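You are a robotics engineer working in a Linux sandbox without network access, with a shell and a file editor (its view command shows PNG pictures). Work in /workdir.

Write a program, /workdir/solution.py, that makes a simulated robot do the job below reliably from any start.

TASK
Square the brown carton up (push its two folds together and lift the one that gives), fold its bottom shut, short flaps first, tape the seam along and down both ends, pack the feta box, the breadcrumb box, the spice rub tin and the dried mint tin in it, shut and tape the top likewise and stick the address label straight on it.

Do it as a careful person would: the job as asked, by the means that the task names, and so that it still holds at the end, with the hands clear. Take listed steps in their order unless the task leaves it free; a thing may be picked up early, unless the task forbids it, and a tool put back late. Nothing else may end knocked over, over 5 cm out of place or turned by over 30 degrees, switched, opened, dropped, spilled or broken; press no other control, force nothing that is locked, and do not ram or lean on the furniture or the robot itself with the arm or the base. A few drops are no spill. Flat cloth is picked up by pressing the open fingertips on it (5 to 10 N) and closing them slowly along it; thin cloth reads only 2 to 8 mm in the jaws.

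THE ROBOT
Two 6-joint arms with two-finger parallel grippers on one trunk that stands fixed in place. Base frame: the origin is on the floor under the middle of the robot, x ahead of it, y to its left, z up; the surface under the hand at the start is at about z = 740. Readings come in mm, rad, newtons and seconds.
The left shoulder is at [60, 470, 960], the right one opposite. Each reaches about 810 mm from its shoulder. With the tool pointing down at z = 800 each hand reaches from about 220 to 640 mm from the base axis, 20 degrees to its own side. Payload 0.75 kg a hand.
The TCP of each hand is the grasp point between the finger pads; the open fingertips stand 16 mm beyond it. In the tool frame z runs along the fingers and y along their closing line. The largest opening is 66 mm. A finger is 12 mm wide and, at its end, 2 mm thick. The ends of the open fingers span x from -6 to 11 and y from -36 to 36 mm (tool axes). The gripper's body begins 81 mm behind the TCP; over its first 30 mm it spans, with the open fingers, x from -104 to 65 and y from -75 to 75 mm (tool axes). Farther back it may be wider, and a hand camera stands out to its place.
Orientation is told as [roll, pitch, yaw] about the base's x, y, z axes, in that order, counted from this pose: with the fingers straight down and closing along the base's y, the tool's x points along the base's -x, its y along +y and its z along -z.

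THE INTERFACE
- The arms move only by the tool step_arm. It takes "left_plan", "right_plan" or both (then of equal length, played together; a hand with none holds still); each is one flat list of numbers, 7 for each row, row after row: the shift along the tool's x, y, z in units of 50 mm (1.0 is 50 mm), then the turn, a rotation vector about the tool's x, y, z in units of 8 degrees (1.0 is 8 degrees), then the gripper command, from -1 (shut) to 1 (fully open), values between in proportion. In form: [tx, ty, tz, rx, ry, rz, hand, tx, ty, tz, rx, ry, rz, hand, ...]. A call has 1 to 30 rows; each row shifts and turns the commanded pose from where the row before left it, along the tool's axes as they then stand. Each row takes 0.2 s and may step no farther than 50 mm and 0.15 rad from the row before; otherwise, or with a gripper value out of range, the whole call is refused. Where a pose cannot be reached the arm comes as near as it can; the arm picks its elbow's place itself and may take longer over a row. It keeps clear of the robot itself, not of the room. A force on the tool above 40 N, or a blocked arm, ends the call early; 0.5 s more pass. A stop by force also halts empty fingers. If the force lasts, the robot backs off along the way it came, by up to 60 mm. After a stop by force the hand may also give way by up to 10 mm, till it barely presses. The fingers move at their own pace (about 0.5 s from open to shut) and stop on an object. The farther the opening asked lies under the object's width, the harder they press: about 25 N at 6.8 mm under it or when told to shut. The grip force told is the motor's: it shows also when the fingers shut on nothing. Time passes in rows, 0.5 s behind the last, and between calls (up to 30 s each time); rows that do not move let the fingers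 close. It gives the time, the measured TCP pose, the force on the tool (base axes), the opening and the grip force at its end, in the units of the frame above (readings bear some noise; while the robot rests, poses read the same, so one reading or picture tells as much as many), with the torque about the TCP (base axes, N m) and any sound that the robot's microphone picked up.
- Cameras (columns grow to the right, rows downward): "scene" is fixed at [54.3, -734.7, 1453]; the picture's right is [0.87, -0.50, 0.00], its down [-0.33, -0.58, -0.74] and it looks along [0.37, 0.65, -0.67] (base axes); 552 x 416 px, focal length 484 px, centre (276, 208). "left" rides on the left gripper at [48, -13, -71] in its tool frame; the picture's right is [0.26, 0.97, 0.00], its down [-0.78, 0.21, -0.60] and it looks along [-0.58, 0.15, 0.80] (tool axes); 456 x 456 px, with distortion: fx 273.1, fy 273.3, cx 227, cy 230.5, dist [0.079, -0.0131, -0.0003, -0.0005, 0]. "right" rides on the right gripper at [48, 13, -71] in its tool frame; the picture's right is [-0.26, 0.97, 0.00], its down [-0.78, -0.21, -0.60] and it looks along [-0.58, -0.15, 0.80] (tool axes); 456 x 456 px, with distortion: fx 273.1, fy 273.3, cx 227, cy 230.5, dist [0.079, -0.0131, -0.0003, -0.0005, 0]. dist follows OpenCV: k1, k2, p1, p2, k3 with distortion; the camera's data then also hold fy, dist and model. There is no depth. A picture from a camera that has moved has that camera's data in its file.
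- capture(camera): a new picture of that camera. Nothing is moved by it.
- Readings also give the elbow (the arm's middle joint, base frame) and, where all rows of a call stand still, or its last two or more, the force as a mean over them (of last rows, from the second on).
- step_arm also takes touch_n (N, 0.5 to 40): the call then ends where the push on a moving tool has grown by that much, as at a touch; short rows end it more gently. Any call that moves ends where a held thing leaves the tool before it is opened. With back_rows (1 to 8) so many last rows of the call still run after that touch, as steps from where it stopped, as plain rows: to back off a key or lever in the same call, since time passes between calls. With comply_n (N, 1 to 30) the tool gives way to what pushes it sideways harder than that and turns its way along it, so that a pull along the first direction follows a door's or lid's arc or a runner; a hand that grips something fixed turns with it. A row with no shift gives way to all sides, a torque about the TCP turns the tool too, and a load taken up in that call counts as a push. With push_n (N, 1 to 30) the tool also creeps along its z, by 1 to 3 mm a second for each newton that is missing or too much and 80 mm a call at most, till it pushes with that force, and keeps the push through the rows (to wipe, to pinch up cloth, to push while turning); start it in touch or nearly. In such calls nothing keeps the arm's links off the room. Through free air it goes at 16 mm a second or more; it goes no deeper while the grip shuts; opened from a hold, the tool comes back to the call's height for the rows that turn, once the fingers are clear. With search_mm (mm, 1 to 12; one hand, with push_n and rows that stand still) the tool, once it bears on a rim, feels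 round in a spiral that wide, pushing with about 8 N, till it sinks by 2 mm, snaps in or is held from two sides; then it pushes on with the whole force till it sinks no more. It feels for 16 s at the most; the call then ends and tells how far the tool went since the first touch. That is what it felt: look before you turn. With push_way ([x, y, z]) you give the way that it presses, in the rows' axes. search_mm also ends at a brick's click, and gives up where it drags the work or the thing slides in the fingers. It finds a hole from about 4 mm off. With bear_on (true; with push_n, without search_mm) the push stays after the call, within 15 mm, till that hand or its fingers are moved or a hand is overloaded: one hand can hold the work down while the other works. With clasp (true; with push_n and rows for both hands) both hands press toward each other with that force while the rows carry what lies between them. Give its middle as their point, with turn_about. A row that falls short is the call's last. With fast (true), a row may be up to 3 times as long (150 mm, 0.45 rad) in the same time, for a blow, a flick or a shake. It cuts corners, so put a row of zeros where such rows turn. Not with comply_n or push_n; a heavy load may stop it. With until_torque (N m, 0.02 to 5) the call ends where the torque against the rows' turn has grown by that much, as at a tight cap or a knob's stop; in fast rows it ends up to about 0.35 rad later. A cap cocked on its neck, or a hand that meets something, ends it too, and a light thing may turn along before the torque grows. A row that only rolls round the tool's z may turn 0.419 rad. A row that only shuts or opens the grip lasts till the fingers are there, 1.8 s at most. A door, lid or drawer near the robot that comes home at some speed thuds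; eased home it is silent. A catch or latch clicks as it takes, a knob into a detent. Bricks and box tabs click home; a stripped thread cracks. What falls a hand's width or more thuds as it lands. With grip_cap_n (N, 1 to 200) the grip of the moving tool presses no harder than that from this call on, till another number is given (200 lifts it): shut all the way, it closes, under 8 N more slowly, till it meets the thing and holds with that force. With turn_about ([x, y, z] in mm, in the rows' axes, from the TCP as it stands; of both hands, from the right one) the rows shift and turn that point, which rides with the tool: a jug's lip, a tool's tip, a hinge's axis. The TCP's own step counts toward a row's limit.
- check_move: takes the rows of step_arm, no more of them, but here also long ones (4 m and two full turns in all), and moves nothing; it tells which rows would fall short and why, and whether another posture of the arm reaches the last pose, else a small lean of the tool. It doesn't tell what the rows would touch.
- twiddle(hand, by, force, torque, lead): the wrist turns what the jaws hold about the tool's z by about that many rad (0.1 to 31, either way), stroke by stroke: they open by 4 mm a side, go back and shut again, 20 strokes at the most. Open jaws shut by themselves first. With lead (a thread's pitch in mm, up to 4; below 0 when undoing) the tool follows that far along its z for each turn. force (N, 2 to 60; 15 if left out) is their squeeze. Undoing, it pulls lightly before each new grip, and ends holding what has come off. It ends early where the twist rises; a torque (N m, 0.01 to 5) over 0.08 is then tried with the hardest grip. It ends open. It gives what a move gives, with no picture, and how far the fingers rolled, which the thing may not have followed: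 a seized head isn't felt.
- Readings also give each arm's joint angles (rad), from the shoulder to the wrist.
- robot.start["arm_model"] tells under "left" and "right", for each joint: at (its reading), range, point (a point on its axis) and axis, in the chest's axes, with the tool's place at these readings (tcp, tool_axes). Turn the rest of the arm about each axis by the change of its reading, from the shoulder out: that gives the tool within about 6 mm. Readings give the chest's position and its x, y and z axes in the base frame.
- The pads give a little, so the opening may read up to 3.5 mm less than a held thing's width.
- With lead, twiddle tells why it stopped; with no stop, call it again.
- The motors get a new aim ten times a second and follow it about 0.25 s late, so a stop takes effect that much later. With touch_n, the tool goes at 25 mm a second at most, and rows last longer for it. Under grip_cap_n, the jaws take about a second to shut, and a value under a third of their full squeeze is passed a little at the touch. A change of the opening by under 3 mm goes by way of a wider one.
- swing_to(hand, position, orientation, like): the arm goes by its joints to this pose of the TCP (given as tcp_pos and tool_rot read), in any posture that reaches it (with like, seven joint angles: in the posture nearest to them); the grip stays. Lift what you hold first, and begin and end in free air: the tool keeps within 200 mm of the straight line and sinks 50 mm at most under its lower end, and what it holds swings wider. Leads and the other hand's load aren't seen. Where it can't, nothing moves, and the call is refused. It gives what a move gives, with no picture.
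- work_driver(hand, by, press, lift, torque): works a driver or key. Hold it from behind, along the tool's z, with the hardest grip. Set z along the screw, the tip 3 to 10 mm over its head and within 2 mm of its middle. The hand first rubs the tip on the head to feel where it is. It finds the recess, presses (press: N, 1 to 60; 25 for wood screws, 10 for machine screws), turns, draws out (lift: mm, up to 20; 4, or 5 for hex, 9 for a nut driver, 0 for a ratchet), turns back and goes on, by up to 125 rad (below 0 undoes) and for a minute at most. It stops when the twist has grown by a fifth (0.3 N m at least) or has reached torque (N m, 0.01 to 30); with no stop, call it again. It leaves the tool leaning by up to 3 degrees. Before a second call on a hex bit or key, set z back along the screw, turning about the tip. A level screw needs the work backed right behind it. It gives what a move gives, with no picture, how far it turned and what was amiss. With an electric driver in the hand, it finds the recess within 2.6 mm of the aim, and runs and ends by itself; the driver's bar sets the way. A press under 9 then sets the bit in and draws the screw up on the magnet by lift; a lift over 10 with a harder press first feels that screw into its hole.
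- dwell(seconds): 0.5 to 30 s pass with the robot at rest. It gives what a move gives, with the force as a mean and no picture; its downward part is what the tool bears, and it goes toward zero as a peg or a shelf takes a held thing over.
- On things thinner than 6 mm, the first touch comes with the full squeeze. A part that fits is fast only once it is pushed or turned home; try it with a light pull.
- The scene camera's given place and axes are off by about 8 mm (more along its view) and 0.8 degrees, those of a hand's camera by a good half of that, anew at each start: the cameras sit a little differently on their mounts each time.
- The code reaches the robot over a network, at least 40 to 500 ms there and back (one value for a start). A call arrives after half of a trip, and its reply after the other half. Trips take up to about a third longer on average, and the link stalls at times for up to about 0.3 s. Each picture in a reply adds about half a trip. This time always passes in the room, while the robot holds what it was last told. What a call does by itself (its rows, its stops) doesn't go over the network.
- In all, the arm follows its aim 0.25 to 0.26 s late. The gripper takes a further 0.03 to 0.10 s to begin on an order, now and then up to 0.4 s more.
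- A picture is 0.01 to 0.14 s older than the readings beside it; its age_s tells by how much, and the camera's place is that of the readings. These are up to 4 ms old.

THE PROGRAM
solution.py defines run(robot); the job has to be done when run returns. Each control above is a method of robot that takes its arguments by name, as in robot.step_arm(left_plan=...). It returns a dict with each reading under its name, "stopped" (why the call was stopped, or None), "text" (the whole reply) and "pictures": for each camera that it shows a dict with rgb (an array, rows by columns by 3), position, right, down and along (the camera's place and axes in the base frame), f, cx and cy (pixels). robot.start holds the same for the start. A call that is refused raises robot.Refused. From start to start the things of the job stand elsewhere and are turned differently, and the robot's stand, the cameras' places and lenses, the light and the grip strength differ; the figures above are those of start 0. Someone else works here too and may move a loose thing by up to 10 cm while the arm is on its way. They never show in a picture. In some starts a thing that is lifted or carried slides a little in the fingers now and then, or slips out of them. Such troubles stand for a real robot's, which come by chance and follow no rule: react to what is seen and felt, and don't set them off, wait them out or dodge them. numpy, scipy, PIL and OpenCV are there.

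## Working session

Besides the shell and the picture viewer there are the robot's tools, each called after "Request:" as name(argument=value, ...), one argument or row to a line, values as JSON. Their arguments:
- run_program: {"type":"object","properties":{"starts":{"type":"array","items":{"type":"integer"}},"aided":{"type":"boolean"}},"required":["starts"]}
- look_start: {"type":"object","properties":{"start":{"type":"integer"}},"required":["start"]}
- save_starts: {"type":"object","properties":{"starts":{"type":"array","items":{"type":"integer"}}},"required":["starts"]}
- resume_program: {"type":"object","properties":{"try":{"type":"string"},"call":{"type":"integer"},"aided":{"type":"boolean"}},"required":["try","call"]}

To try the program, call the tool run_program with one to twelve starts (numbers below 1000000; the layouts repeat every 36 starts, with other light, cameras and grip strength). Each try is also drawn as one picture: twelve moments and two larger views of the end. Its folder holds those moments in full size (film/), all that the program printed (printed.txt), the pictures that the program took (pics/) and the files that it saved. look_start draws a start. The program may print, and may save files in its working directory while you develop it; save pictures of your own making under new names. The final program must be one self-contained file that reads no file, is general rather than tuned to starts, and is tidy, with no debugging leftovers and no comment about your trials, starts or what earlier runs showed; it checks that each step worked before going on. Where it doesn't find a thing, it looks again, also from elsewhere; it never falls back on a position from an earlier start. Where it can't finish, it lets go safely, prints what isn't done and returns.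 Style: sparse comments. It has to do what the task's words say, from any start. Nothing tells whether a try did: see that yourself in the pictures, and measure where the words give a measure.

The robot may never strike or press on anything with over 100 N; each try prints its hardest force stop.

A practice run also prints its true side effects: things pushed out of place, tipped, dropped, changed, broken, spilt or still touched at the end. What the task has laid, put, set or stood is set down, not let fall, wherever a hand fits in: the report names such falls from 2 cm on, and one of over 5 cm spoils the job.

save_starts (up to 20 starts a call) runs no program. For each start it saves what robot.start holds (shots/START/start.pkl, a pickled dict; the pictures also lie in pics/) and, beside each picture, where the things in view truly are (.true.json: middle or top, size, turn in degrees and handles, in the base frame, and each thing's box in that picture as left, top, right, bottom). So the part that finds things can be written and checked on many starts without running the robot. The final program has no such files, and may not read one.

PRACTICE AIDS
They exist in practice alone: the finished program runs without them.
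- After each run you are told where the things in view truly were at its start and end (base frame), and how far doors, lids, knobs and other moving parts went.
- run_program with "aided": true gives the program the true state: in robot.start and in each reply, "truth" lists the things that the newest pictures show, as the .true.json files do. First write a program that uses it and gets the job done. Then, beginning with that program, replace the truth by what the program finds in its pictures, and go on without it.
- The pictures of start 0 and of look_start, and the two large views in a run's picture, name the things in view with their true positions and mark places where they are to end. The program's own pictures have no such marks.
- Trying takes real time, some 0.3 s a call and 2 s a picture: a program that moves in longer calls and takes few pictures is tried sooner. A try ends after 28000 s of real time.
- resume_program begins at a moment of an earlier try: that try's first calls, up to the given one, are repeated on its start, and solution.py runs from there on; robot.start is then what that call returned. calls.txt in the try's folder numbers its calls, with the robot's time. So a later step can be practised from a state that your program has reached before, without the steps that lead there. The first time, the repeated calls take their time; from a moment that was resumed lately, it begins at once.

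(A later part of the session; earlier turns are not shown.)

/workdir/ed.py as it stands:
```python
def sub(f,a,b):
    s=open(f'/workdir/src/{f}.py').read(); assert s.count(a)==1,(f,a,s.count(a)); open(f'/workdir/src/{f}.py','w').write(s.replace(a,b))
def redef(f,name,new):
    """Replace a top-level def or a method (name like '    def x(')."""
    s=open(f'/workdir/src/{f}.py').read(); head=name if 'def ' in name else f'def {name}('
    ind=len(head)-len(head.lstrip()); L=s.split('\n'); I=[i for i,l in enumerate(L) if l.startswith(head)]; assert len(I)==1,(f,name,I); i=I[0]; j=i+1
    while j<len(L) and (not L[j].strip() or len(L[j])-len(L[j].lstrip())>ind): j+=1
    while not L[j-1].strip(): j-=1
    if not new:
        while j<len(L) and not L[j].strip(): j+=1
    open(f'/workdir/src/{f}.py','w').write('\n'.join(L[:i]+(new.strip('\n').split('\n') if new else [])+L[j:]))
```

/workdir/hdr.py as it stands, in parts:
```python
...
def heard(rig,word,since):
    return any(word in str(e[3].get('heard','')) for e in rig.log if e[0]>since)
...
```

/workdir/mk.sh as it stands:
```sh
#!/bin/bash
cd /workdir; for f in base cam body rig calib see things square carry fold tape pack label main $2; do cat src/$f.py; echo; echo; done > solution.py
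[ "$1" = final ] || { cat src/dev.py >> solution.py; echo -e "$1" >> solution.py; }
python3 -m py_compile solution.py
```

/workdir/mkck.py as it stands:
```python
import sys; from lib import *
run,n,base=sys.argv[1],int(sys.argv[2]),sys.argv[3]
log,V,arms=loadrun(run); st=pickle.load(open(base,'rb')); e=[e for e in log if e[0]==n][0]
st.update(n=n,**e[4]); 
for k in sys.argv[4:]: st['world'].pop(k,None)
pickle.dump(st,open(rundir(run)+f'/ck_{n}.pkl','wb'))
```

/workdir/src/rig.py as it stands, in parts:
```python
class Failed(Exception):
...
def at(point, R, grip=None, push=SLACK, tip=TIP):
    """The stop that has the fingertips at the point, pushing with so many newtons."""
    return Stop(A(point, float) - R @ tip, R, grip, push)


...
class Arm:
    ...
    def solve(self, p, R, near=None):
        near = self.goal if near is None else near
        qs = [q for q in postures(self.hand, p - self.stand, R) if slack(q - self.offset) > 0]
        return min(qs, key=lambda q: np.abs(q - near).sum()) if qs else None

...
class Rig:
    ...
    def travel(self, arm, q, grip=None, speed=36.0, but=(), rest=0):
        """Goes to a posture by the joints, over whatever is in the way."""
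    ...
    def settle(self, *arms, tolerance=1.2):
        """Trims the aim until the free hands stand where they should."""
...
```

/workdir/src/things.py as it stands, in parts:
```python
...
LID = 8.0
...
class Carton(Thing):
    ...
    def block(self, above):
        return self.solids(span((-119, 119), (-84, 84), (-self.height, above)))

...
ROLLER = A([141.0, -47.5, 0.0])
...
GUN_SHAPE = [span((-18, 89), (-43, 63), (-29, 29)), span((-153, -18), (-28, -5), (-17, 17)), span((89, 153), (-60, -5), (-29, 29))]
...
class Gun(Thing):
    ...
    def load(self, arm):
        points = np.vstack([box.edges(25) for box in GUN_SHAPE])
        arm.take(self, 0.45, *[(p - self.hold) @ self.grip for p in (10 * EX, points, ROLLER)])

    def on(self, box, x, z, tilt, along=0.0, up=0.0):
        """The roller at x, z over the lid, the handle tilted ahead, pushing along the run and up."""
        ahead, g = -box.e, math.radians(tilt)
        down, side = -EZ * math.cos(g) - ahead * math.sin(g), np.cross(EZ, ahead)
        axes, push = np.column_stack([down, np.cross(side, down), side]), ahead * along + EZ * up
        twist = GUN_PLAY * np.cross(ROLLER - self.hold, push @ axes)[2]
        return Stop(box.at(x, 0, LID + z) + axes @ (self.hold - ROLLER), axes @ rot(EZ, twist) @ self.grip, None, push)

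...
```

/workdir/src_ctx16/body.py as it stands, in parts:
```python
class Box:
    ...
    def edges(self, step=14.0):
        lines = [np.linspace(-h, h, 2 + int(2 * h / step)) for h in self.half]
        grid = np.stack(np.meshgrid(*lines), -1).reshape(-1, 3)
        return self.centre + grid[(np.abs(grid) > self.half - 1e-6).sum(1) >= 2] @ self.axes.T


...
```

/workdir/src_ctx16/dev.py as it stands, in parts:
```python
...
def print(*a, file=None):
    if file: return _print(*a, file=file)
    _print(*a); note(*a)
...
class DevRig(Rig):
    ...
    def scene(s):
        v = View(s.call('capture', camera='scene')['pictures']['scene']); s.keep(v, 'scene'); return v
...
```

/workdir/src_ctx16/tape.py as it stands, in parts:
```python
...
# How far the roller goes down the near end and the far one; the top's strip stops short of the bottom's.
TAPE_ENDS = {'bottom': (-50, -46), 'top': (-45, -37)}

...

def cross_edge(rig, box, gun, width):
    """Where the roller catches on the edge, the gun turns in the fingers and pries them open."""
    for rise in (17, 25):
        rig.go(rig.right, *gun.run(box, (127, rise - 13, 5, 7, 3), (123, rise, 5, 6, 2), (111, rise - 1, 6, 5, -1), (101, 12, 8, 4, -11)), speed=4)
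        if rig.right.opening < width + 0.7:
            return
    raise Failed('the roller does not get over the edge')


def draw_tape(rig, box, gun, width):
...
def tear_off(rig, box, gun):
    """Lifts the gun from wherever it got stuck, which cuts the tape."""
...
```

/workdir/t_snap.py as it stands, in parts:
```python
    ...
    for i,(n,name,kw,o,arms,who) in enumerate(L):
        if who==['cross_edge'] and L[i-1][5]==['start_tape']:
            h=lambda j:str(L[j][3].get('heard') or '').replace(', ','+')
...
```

View /workdir/v/a.png

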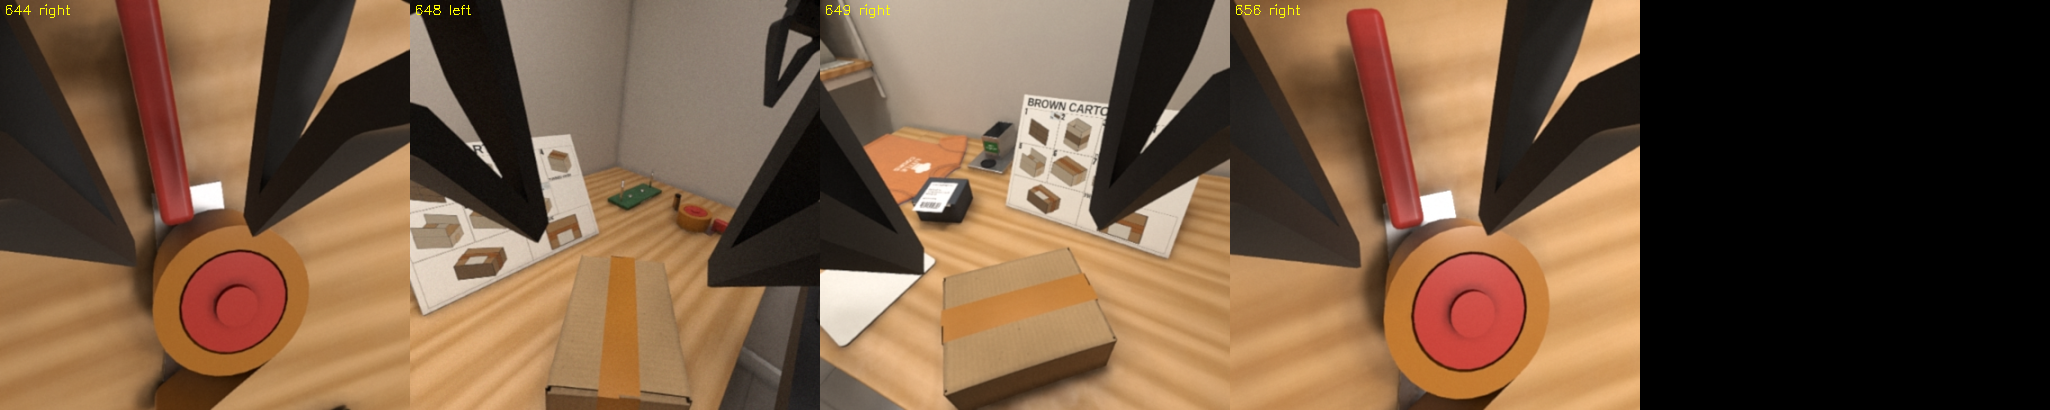

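```bash
cd /workdir && python3 mkck.py 076_start260 452 runs/076_start260/ck_8.pkl "tape gun" && cat > src/x_edge.py <<'E'
def x_prep(job):
    rig, gun, box = job.rig, job.gun, job.box; right = rig.right
    P = np.vstack([b.edges(25) for b in GUN_SHAPE]); Q = right.held
    U, _, Vt = np.linalg.svd((P - P.mean(0)).T @ (Q - Q.mean(0))); gun.grip = U @ Vt; gun.hold = ROLLER - gun.grip @ right.tip
    gun.load(right); rig.world['carton'] = box.block(LID)
    return rig, box, gun, right
def x_where(rig, box):
    p, R = rig.right.pose
    return ((p + R @ rig.right.tip - box.at(0, 0, LID)) @ box.axes).round(1)
def x_try(job):
    rig, box, gun, right = x_prep(job); low = LOW
    def go(*pts, **k):
        rig.heard.clear(); rig.go(right, *gun.run(box, *pts), **k); print(pts[-1], x_where(rig, box), right.force.round(), right.opening, rig.heard)
    go((155, 30, 5), (152, low, 5), speed=14); rig.settle(right, tolerance=2.5)
    go((130.5, low, 5, 8), speed=5, rest=2)
    for pts, sp in PATH: go(*pts, speed=sp)
    go((60, 12, 12, 4, -11), speed=9); tear_off(rig, box, gun)
    rig.travel(right, right.solve(*gun.on(box, 100, 200, 25)[:2])); rig.scene()
E
./mk.sh 'RESUME="/workdir/runs/076_start260/ck_452.pkl"\nLAST=9\nSTAY=1\nSTEP={8:x_try}\nLOW=-45\nPATH=[([(130.5,-10,5,8,4)],6),([(127,4,5,7,3)],4),([(123,17,5,6,2)],4),([(111,16,6,5,-1)],4),([(101,12,8,4,-11)],4)]' x_edge
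```

```text
(no output)
```

Request:
resume_program(
  try="076_start260",
  call=452,
  aided=true,
)

```text
start 260: the program ran to its end; ended at 916 s after 13 calls; force stops 0; side effects: kit carton back top is still touched; kit carton front top is still touched; kit gun is still touched; picture: runs/077_start260/film.png
truly, at the start (base frame, mm): brown carton middle [498.0, -216.0, 742.0], turned -104.0 degrees; feta box middle [431.0, 212.0, 766.0], turned -94.0 degrees; brown carton inside top [454.0, -205.0, 823.0], turned -104.0 degrees; breadcrumb box middle [335.0, 218.0, 768.0], turned -94.0 degrees; spice rub tin middle [424.0, 102.0, 767.0], turned 176.0 degrees; dried mint tin middle [328.0, 108.0, 769.0], turned 176.0 degrees; address label middle [570.0, 53.0, 815.0], turned -60.0 degrees; goods board middle [380.0, 167.0, 744.0], turned 176.0 degrees; brown carton left bottom flap middle [421.0, -161.0, 748.0], turned to 0.0 degrees (shut 90.0, open 0.0); brown carton front bottom flap middle [409.0, -194.0, 742.0], turned to 0.0 degrees (shut 90.0, open 0.0); label feeder middle [592.0, 66.0, 777.0], turned -60.0 degrees; brown carton left wall middle [506.0, -182.0, 748.0], turned to 2.0 degrees (shut 90.0, open 0.0); brown carton back bottom flap middle [371.0, -349.0, 751.0], turned to 0.0 degrees (shut 90.0, open 0.0); brown carton right bottom flap middle [367.0, -384.0, 745.0], turned to -0.0 degrees (shut 90.0, open 0.0); brown carton back wall middle [460.0, -371.0, 751.0], turned to 178.0 degrees (shut 90.0, open 0.0); brown carton left top flap middle [591.0, -202.0, 748.0], turned to 0.0 degrees (shut 90.0, open 0.0)
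truly, at the end (base frame, mm): address label middle [570.0, 53.0, 815.0], turned -60.0 degrees; brown carton left top flap middle [345.0, -157.0, 839.0], turned to 90.6 degrees (shut 90.0, open 0.0); red tape gun middle [441.0, -288.0, 1194.0], turned -55.0 degrees; brown carton front top flap middle [422.0, -192.0, 843.0], turned to 90.3 degrees (shut 90.0, open 0.0); brown carton back top flap middle [359.0, -245.0, 843.0], turned to 90.3 degrees (shut 90.0, open 0.0); brown carton left wall middle [319.0, -126.0, 792.0], turned to 88.8 degrees (shut 90.0, open 0.0); brown carton back wall middle [326.0, -269.0, 792.0], turned to 91.2 degrees (shut 90.0, open 0.0); brown carton right top flap middle [436.0, -279.0, 839.0], turned to 90.6 degrees (shut 90.0, open 0.0); brown carton right wall middle [461.0, -311.0, 792.0], turned to 88.8 degrees (shut 90.0, open 0.0); label feeder middle [592.0, 66.0, 777.0], turned -60.0 degrees; goods board middle [380.0, 167.0, 744.0], turned 176.0 degrees; carton leaflet middle [776.0, -268.0, 873.0], turned -93.0 degrees
truly, parts that move: brown carton left bottom flap turns from 90 (shut) to 0 (open) degrees: 0 at the start, 0 to 144.1 on the way, 89.8 at the end; brown carton front bottom flap turns from 90 (shut) to 0 (open) degrees: 0 at the start, -0.1 to 90.3 on the way, 90.1 at the end; brown carton left wall turns from 90 (shut) to 0 (open) degrees: 2 at the start, 2 to 135 on the way, 88.8 at the end; brown carton back bottom flap turns from 90 (shut) to 0 (open) degrees: 0 at the start, 0 to 90.3 on the way, 90.1 at the end; brown carton right bottom flap turns from 90 (shut) to 0 (open) degrees: -0 at the start, -0 to 144.2 on the way, 89.8 at the end; brown carton back wall turns from 90 (shut) to 0 (open) degrees: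 178 at the start, 45 to 178 on the way, 91.2 at the end; brown carton left top flap turns from 90 (shut) to 0 (open) degrees: 0 at the start, 0 to 143.9 on the way, 90.6 at the end; brown carton right wall turns from 90 (shut) to 0 (open) degrees: 2 at the start, 2 to 135 on the way, 88.8 at the end
(152, -45, 5) [151.6  -5.5 -47.6] [ 1.  0. -0.] 22.0 []
(130.5, -45, 5, 8) [114.   -5.1 -47.8] [12. -1. -5.] 22.9 ['rip']
(130.5, -10, 5, 8, 4) [113.5   0.1  -7.5] [ 4. -2. -9.] 23.0 []
(127, 4, 5, 7, 3) [101.9   1.8   9.8] [ 1. -0. -8.] 22.0 []
(123, 17, 5, 6, 2) [101.3  -1.   18.3] [ 2. -1. -9.] 22.0 []
(111, 16, 6, 5, -1) [93.3 -3.3 10.6] [10.  2. -2.] 22.0 []
460 SOUND ['x_try'] snap, rip
(101, 12, 8, 4, -11) [87.5 -7.2  8.5] [7. 0. 7.] 22.0 ['snap', 'rip']
(60, 12, 12, 4, -11) [51.7 -8.4  8.9] [6. 3. 8.] 22.0 ['rip']
462 SOUND ['tear_off'] snap
Traceback (most recent call last):
  File "solution.py", line 2512, in run
    globals().get('STEP', {}).get(k, lambda job: step())(job); rig.scene(); rig.mark(job, k+1); (print if k == 9 else note)(f"D{k}@{rig.n}/{rig.reply['time_s']:.0f}s"); rig.save()
                                                                            ~~~~~~~~^^^^^^^^^^
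  File "solution.py", line 2473, in mark
    pickle.dump(dict(n=s.n, step=k, edge=s.edge, truth=s.truth, world=dump(s.world), job=dump({a: b for a, b in job.__dict__.items() if a != 'rig'}), **{h: a.__dict__ for h, a in s.arms.items()}), open(f'ck_{k}.pkl', 'wb'))
    ~~~~~~~~~~~^^^^^^^^^^^^^^^^^^^^^^^^^^^^^^^^^^^^^^^^^^^^^^^^^^^^^^^^^^^^^^^^^^^^^^^^^^^^^^^^^^^^^^^^^^^^^^^^^^^^^^^^^^^^^^^^^^^^^^^^^^^^^^^^^^^^^^^^^^^^^^^^^^^^^^^^^^^^^^^^^^^^^^^^^^^^^^^^^^^^^^^^^^^^^^^^^^^^^^^^^^^^^^^^
_pickle.PicklingError: Can't pickle <class '<run_path>.Load'>: import of module '<run_path>' failed
```

```bash
cd /workdir && sed -i 's/    rig.travel(right, right.solve.*/    right.unload()/' src/x_edge.py && ./mk.sh 'RESUME="/workdir/runs/076_start260/ck_452.pkl"\nLAST=9\nSTAY=1\nSTEP={8:x_try}\nLOW=-45\nPATH=[([(130.5,-10,5,8,4)],6),([(129,2,5,6,3)],4),([(126,15,5,2,1)],4),([(119,14,6,1,-4)],4),([(114,12,7,2,-10)],4),([(101,12,8,4,-11)],4)]' x_edge
```

```text
(no output)
```

Request:
resume_program(
  try="076_start260",
  call=452,
)

```text
start 260: the program ran to its end; ended at 915 s after 12 calls; force stops 0; side effects: kit carton back top is still touched; kit carton front top is still touched; kit gun is still touched; picture: runs/078_start260/film.png
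truly, at the start (base frame, mm): brown carton middle [498.0, -216.0, 742.0], turned -104.0 degrees; feta box middle [431.0, 212.0, 766.0], turned -94.0 degrees; brown carton inside top [454.0, -205.0, 823.0], turned -104.0 degrees; breadcrumb box middle [335.0, 218.0, 768.0], turned -94.0 degrees; spice rub tin middle [424.0, 102.0, 767.0], turned 176.0 degrees; dried mint tin middle [328.0, 108.0, 769.0], turned 176.0 degrees; address label middle [570.0, 53.0, 815.0], turned -60.0 degrees; goods board middle [380.0, 167.0, 744.0], turned 176.0 degrees; brown carton left bottom flap middle [421.0, -161.0, 748.0], turned to 0.0 degrees (shut 90.0, open 0.0); brown carton front bottom flap middle [409.0, -194.0, 742.0], turned to 0.0 degrees (shut 90.0, open 0.0); label feeder middle [592.0, 66.0, 777.0], turned -60.0 degrees; brown carton left wall middle [506.0, -182.0, 748.0], turned to 2.0 degrees (shut 90.0, open 0.0); brown carton back bottom flap middle [371.0, -349.0, 751.0], turned to 0.0 degrees (shut 90.0, open 0.0); brown carton right bottom flap middle [367.0, -384.0, 745.0], turned to -0.0 degrees (shut 90.0, open 0.0); brown carton back wall middle [460.0, -371.0, 751.0], turned to 178.0 degrees (shut 90.0, open 0.0); brown carton left top flap middle [591.0, -202.0, 748.0], turned to 0.0 degrees (shut 90.0, open 0.0)
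truly, at the end (base frame, mm): address label middle [570.0, 53.0, 815.0], turned -60.0 degrees; brown carton left top flap middle [345.0, -157.0, 839.0], turned to 90.4 degrees (shut 90.0, open 0.0); red tape gun middle [414.0, -254.0, 1130.0], turned -55.0 degrees; brown carton front top flap middle [422.0, -192.0, 843.0], turned to 90.3 degrees (shut 90.0, open 0.0); brown carton back top flap middle [359.0, -245.0, 843.0], turned to 90.3 degrees (shut 90.0, open 0.0); brown carton left wall middle [319.0, -126.0, 792.0], turned to 88.8 degrees (shut 90.0, open 0.0); brown carton back wall middle [326.0, -269.0, 792.0], turned to 91.2 degrees (shut 90.0, open 0.0); brown carton right top flap middle [436.0, -279.0, 839.0], turned to 90.4 degrees (shut 90.0, open 0.0); brown carton right wall middle [461.0, -311.0, 792.0], turned to 88.8 degrees (shut 90.0, open 0.0); label feeder middle [592.0, 66.0, 777.0], turned -60.0 degrees; goods board middle [380.0, 167.0, 744.0], turned 176.0 degrees; carton leaflet middle [776.0, -268.0, 873.0], turned -93.0 degrees
truly, parts that move: brown carton left bottom flap turns from 90 (shut) to 0 (open) degrees: 0 at the start, 0 to 0 on the way, 0 at the end; brown carton front bottom flap turns from 90 (shut) to 0 (open) degrees: 0 at the start, 0 to 0 on the way, 0 at the end; brown carton left wall turns from 90 (shut) to 0 (open) degrees: 2 at the start, 2 to 88.8 on the way, 88.8 at the end; brown carton back bottom flap turns from 90 (shut) to 0 (open) degrees: 0 at the start, 0 to 0 on the way, 0 at the end; brown carton right bottom flap turns from 90 (shut) to 0 (open) degrees: -0 at the start, -0 to -0 on the way, -0 at the end; brown carton back wall turns from 90 (shut) to 0 (open) degrees: 178 at the start, 91.2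 to 178 on the way, 91.2 at the end; brown carton left top flap turns from 90 (shut) to 0 (open) degrees: 0 at the start, 0 to 90.4 on the way, 90.4 at the end; brown carton front top flap turns from 90 (shut) to 0 (open) degrees: 90.3 at the start, 90.3 to 90.3 on the way, 90.3 at the end
(152, -45, 5) [151.   -6.8 -48.4] [ 0. -0. -0.] 22.0 []
(130.5, -45, 5, 8) [114.1  -4.3 -47.7] [11. -2. -6.] 22.9 ['rip']
(130.5, -10, 5, 8, 4) [113.1   1.5  -6.1] [ 4. -1. -9.] 23.0 ['rip']
(129, 2, 5, 6, 3) [110.1   2.    7.2] [ 5. -0. -7.] 22.5 []
(126, 15, 5, 2, 1) [118.2   0.5  16.2] [ 2.  0. -9.] 22.0 []
(119, 14, 6, 1, -4) [115.8  -4.    8.9] [ 9.  1. -0.] 22.0 []
(114, 12, 7, 2, -10) [110.9  -6.1   8.6] [7. 0. 6.] 22.0 ['rip']
(101, 12, 8, 4, -11) [90.4 -6.3  9.1] [7. 1. 8.] 22.0 ['rip']
(60, 12, 12, 4, -11) [50.5 -8.8  9. ] [6. 2. 6.] 22.0 ['rip']
463 SOUND ['tear_off'] snap
```

```bash
cd /workdir && ./mk.sh 'RESUME="/workdir/runs/076_start260/ck_452.pkl"\nLAST=9\nSTAY=1\nSTEP={8:x_try}\nLOW=-45\nPATH=[([(130.5,-10,5,8,4)],6),([(128,4,5,6,3),(124,17,5,3,1),(115,15,6,2,-3),(109,12,7,2,-10)],4),([(101,12,8,4,-11)],4)]' x_edge
```

```text
(no output)
```

Request:
resume_program(
  try="076_start260",
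  call=452,
)

```text
start 260: the program ran to its end; ended at 913 s after 9 calls; force stops 0; side effects: kit carton back top is still touched; kit carton front top is still touched; kit gun is still touched; picture: runs/079_start260/film.png
truly, at the start (base frame, mm): brown carton middle [498.0, -216.0, 742.0], turned -104.0 degrees; feta box middle [431.0, 212.0, 766.0], turned -94.0 degrees; brown carton inside top [454.0, -205.0, 823.0], turned -104.0 degrees; breadcrumb box middle [335.0, 218.0, 768.0], turned -94.0 degrees; spice rub tin middle [424.0, 102.0, 767.0], turned 176.0 degrees; dried mint tin middle [328.0, 108.0, 769.0], turned 176.0 degrees; address label middle [570.0, 53.0, 815.0], turned -60.0 degrees; goods board middle [380.0, 167.0, 744.0], turned 176.0 degrees; brown carton left bottom flap middle [421.0, -161.0, 748.0], turned to 0.0 degrees (shut 90.0, open 0.0); brown carton front bottom flap middle [409.0, -194.0, 742.0], turned to 0.0 degrees (shut 90.0, open 0.0); label feeder middle [592.0, 66.0, 777.0], turned -60.0 degrees; brown carton left wall middle [506.0, -182.0, 748.0], turned to 2.0 degrees (shut 90.0, open 0.0); brown carton back bottom flap middle [371.0, -349.0, 751.0], turned to 0.0 degrees (shut 90.0, open 0.0); brown carton right bottom flap middle [367.0, -384.0, 745.0], turned to -0.0 degrees (shut 90.0, open 0.0); brown carton back wall middle [460.0, -371.0, 751.0], turned to 178.0 degrees (shut 90.0, open 0.0); brown carton left top flap middle [591.0, -202.0, 748.0], turned to 0.0 degrees (shut 90.0, open 0.0)
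truly, at the end (base frame, mm): address label middle [570.0, 53.0, 815.0], turned -60.0 degrees; brown carton left top flap middle [345.0, -157.0, 839.0], turned to 90.4 degrees (shut 90.0, open 0.0); red tape gun middle [415.0, -253.0, 1130.0], turned -54.0 degrees; brown carton front top flap middle [422.0, -192.0, 843.0], turned to 90.3 degrees (shut 90.0, open 0.0); brown carton back top flap middle [359.0, -245.0, 843.0], turned to 90.3 degrees (shut 90.0, open 0.0); brown carton left wall middle [319.0, -126.0, 792.0], turned to 88.8 degrees (shut 90.0, open 0.0); brown carton back wall middle [326.0, -269.0, 792.0], turned to 91.2 degrees (shut 90.0, open 0.0); brown carton right top flap middle [436.0, -279.0, 839.0], turned to 90.4 degrees (shut 90.0, open 0.0); brown carton right wall middle [461.0, -311.0, 792.0], turned to 88.8 degrees (shut 90.0, open 0.0); label feeder middle [592.0, 66.0, 777.0], turned -60.0 degrees; goods board middle [380.0, 167.0, 744.0], turned 176.0 degrees; carton leaflet middle [776.0, -268.0, 873.0], turned -93.0 degrees
truly, parts that move: brown carton left bottom flap turns from 90 (shut) to 0 (open) degrees: 0 at the start, 0 to 0 on the way, 0 at the end; brown carton front bottom flap turns from 90 (shut) to 0 (open) degrees: 0 at the start, 0 to 0 on the way, 0 at the end; brown carton left wall turns from 90 (shut) to 0 (open) degrees: 2 at the start, 2 to 88.8 on the way, 88.8 at the end; brown carton back bottom flap turns from 90 (shut) to 0 (open) degrees: 0 at the start, 0 to 0 on the way, 0 at the end; brown carton right bottom flap turns from 90 (shut) to 0 (open) degrees: -0 at the start, -0 to -0 on the way, -0 at the end; brown carton back wall turns from 90 (shut) to 0 (open) degrees: 178 at the start, 91.2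 to 178 on the way, 91.2 at the end; brown carton left top flap turns from 90 (shut) to 0 (open) degrees: 0 at the start, 0 to 90.4 on the way, 90.4 at the end; brown carton front top flap turns from 90 (shut) to 0 (open) degrees: 90.3 at the start, 90.3 to 90.3 on the way, 90.3 at the end
(152, -45, 5) [151.   -6.8 -48.4] [ 0. -0. -0.] 22.0 []
(130.5, -45, 5, 8) [114.6  -4.9 -47.2] [11. -2. -5.] 22.9 ['rip']
(130.5, -10, 5, 8, 4) [112.9   1.7  -6.5] [ 3. -1. -9.] 23.0 ['rip']
(109, 12, 7, 2, -10) [102.6  -5.9   9.3] [8. 2. 6.] 22.0 ['rip']
(101, 12, 8, 4, -11) [88.8 -6.9  8.9] [7. 0. 8.] 22.0 ['rip']
(60, 12, 12, 4, -11) [50.9 -8.4  8.9] [6. 1. 7.] 22.0 ['rip']
460 SOUND ['tear_off'] snap
```

```bash
cd /workdir && ./mk.sh 'RESUME="/workdir/runs/076_start260/ck_452.pkl"\nLAST=9\nSTAY=1\nSTEP={8:x_try}\nLOW=-42\nPATH=[([(130.5,-10,5,8,4)],6),([(128,4,5,6,3),(124,17,5,3,1),(115,15,6,2,-3),(109,12,7,2,-10)],4),([(101,12,8,4,-11)],4)]' x_edge
```

```text
(no output)
```

Request:
resume_program(
  try="076_start260",
  call=452,
)

```text
start 260: the program ran to its end; ended at 913 s after 9 calls; force stops 0; side effects: kit carton back top is still touched; kit carton front top is still touched; kit gun is still touched; picture: runs/080_start260/film.png
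truly, at the start (base frame, mm): brown carton middle [498.0, -216.0, 742.0], turned -104.0 degrees; feta box middle [431.0, 212.0, 766.0], turned -94.0 degrees; brown carton inside top [454.0, -205.0, 823.0], turned -104.0 degrees; breadcrumb box middle [335.0, 218.0, 768.0], turned -94.0 degrees; spice rub tin middle [424.0, 102.0, 767.0], turned 176.0 degrees; dried mint tin middle [328.0, 108.0, 769.0], turned 176.0 degrees; address label middle [570.0, 53.0, 815.0], turned -60.0 degrees; goods board middle [380.0, 167.0, 744.0], turned 176.0 degrees; brown carton left bottom flap middle [421.0, -161.0, 748.0], turned to 0.0 degrees (shut 90.0, open 0.0); brown carton front bottom flap middle [409.0, -194.0, 742.0], turned to 0.0 degrees (shut 90.0, open 0.0); label feeder middle [592.0, 66.0, 777.0], turned -60.0 degrees; brown carton left wall middle [506.0, -182.0, 748.0], turned to 2.0 degrees (shut 90.0, open 0.0); brown carton back bottom flap middle [371.0, -349.0, 751.0], turned to 0.0 degrees (shut 90.0, open 0.0); brown carton right bottom flap middle [367.0, -384.0, 745.0], turned to -0.0 degrees (shut 90.0, open 0.0); brown carton back wall middle [460.0, -371.0, 751.0], turned to 178.0 degrees (shut 90.0, open 0.0); brown carton left top flap middle [591.0, -202.0, 748.0], turned to 0.0 degrees (shut 90.0, open 0.0)
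truly, at the end (base frame, mm): address label middle [570.0, 53.0, 815.0], turned -60.0 degrees; brown carton left top flap middle [345.0, -157.0, 839.0], turned to 90.4 degrees (shut 90.0, open 0.0); red tape gun middle [415.0, -253.0, 1130.0], turned -54.0 degrees; brown carton front top flap middle [422.0, -192.0, 843.0], turned to 90.3 degrees (shut 90.0, open 0.0); brown carton back top flap middle [359.0, -245.0, 843.0], turned to 90.3 degrees (shut 90.0, open 0.0); brown carton left wall middle [319.0, -126.0, 792.0], turned to 88.8 degrees (shut 90.0, open 0.0); brown carton back wall middle [326.0, -269.0, 792.0], turned to 91.2 degrees (shut 90.0, open 0.0); brown carton right top flap middle [436.0, -279.0, 839.0], turned to 90.4 degrees (shut 90.0, open 0.0); brown carton right wall middle [461.0, -311.0, 792.0], turned to 88.8 degrees (shut 90.0, open 0.0); label feeder middle [592.0, 66.0, 777.0], turned -60.0 degrees; goods board middle [380.0, 167.0, 744.0], turned 176.0 degrees; carton leaflet middle [776.0, -268.0, 873.0], turned -93.0 degrees
truly, parts that move: brown carton left bottom flap turns from 90 (shut) to 0 (open) degrees: 0 at the start, 0 to 0 on the way, 0 at the end; brown carton front bottom flap turns from 90 (shut) to 0 (open) degrees: 0 at the start, 0 to 0 on the way, 0 at the end; brown carton left wall turns from 90 (shut) to 0 (open) degrees: 2 at the start, 2 to 88.8 on the way, 88.8 at the end; brown carton back bottom flap turns from 90 (shut) to 0 (open) degrees: 0 at the start, 0 to 0 on the way, 0 at the end; brown carton right bottom flap turns from 90 (shut) to 0 (open) degrees: -0 at the start, -0 to -0 on the way, -0 at the end; brown carton back wall turns from 90 (shut) to 0 (open) degrees: 178 at the start, 91.2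 to 178 on the way, 91.2 at the end; brown carton left top flap turns from 90 (shut) to 0 (open) degrees: 0 at the start, 0 to 90.4 on the way, 90.4 at the end; brown carton front top flap turns from 90 (shut) to 0 (open) degrees: 90.3 at the start, 90.3 to 90.3 on the way, 90.3 at the end
(152, -42, 5) [151.7  -5.2 -43.7] [ 0. -0. -0.] 22.0 []
(130.5, -42, 5, 8) [115.1  -3.8 -44.4] [11. -2. -5.] 22.9 ['rip']
(130.5, -10, 5, 8, 4) [113.3   0.3  -7.4] [ 4. -0. -9.] 23.0 []
(109, 12, 7, 2, -10) [103.7  -6.2   8.8] [8. 2. 6.] 22.0 ['rip']
(101, 12, 8, 4, -11) [90.5 -6.4  9.1] [6. 0. 8.] 22.0 ['rip']
(60, 12, 12, 4, -11) [51.3 -8.9  8.5] [6. 1. 7.] 22.0 ['rip']
460 SOUND ['tear_off'] snap
```

```bash
cd /workdir && python3 - <<'E'
from ed import *
redef('tape','cross_edge','''def cross_edge(rig, box, gun, width):
    """A long hop tears the tape; where the roller catches on the edge, the gun turns in the fingers and pries them open."""
    for rise in (17, 25):
        hop = (128, rise - 13, 5, 6, 3), (124, rise, 5, 3, 1), (115, rise - 2, 6, 2, -3), (109, 12, 7, 2, -10), (101, 12, 8, 4, -11)
        rig.go(rig.right, *gun.run(box, *hop), speed=4)
        if rig.right.opening < width + 0.7:
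            return
    raise Failed('the roller does not get over the edge')
''')
sub('tape',"'top': (-45, -37)}","'top': (-46, -37)}")
E
grep -n "EDGE" runs/07*/printed.txt runs/06[6-9]*/printed.txt | head; python3 - <<'E'
import pickle,glob,os
from collections import Counter
for d in sorted(glob.glob('/workdir/runs/0[67]*')):
    if d<'/workdir/runs/063' or not os.path.exists(d+'/log.pkl'): continue
    L=pickle.load(open(d+'/log.pkl','rb'))['log']
    for i,(n,name,kw,o,arms,who) in enumerate(L):
        if i and name=='step_arm':
            for h in ('left','right'):
                if arms[h].get('load') and arms[h]['load'][0]==0.12 and o[h+'_opening']<12 and L[i-1][3].get(h+'_opening',50)>12:
                    p=L[i-1]
                    print(d[14:],n,who,h,'width',L[i-1][3].get(h+'_opening'),[round(x) for x in o[h+'_tcp_pos']],str(o.get('stopped'))[:18],len(kw[h+'_plan'])//7,o.get('heard'))
E
```

```text
runs/068_start81/printed.txt:1:184 EDGE 22.7
065_start26 284 ['set_down'] left width 52.5 [388, 70, 857] stopped in row 3 ( 20 None
069_start130 266 ['pick_up'] left width 51.5 [326, 255, 853] stopped in row 4 ( 4 None
069_start142 265 ['set_down'] left width 51.5 [285, -30, 834] stopped in row 8 ( 8 None
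070_start142 257 ['pick_up'] left width 51.5 [322, 148, 850] stopped in row 4 ( 4 None
070_start142 295 ['set_down'] right width 51.5 [232, -45, 1013] stopped in row 8 ( 30 None
070_start147 278 ['set_down'] right width 37.8 [278, 50, 853] stopped in row 2 ( 20 None
070_start168 306 ['pick_up'] right width 48.8 [272, 8, 851] stopped in row 4 ( 4 None
070_start171 267 ['set_down'] right width 52.9 [273, 54, 873] stopped in row 3 ( 20 None
073_start194 315 ['pick_up'] right width 51.5 [270, -15, 846] stopped in row 4 ( 4 None
074_start207 270 ['pick_up'] left width 48.3 [436, 280, 860] stopped in row 4 ( 4 None
075_start220 250 ['pick_up'] left width 51.5 [334, 266, 853] stopped in row 4 ( 4 None
075_start229 251 ['pick_up'] left width 51.5 [386, 124, 853] stopped in row 4 ( 4 None
076_start249 341 ['pick_up'] left width 52.5 [353, 285, 856] None 4 None
076_start257 405 ['pick_up'] right width 48.5 [300, 11, 853] stopped in row 4 ( 4 thud
```

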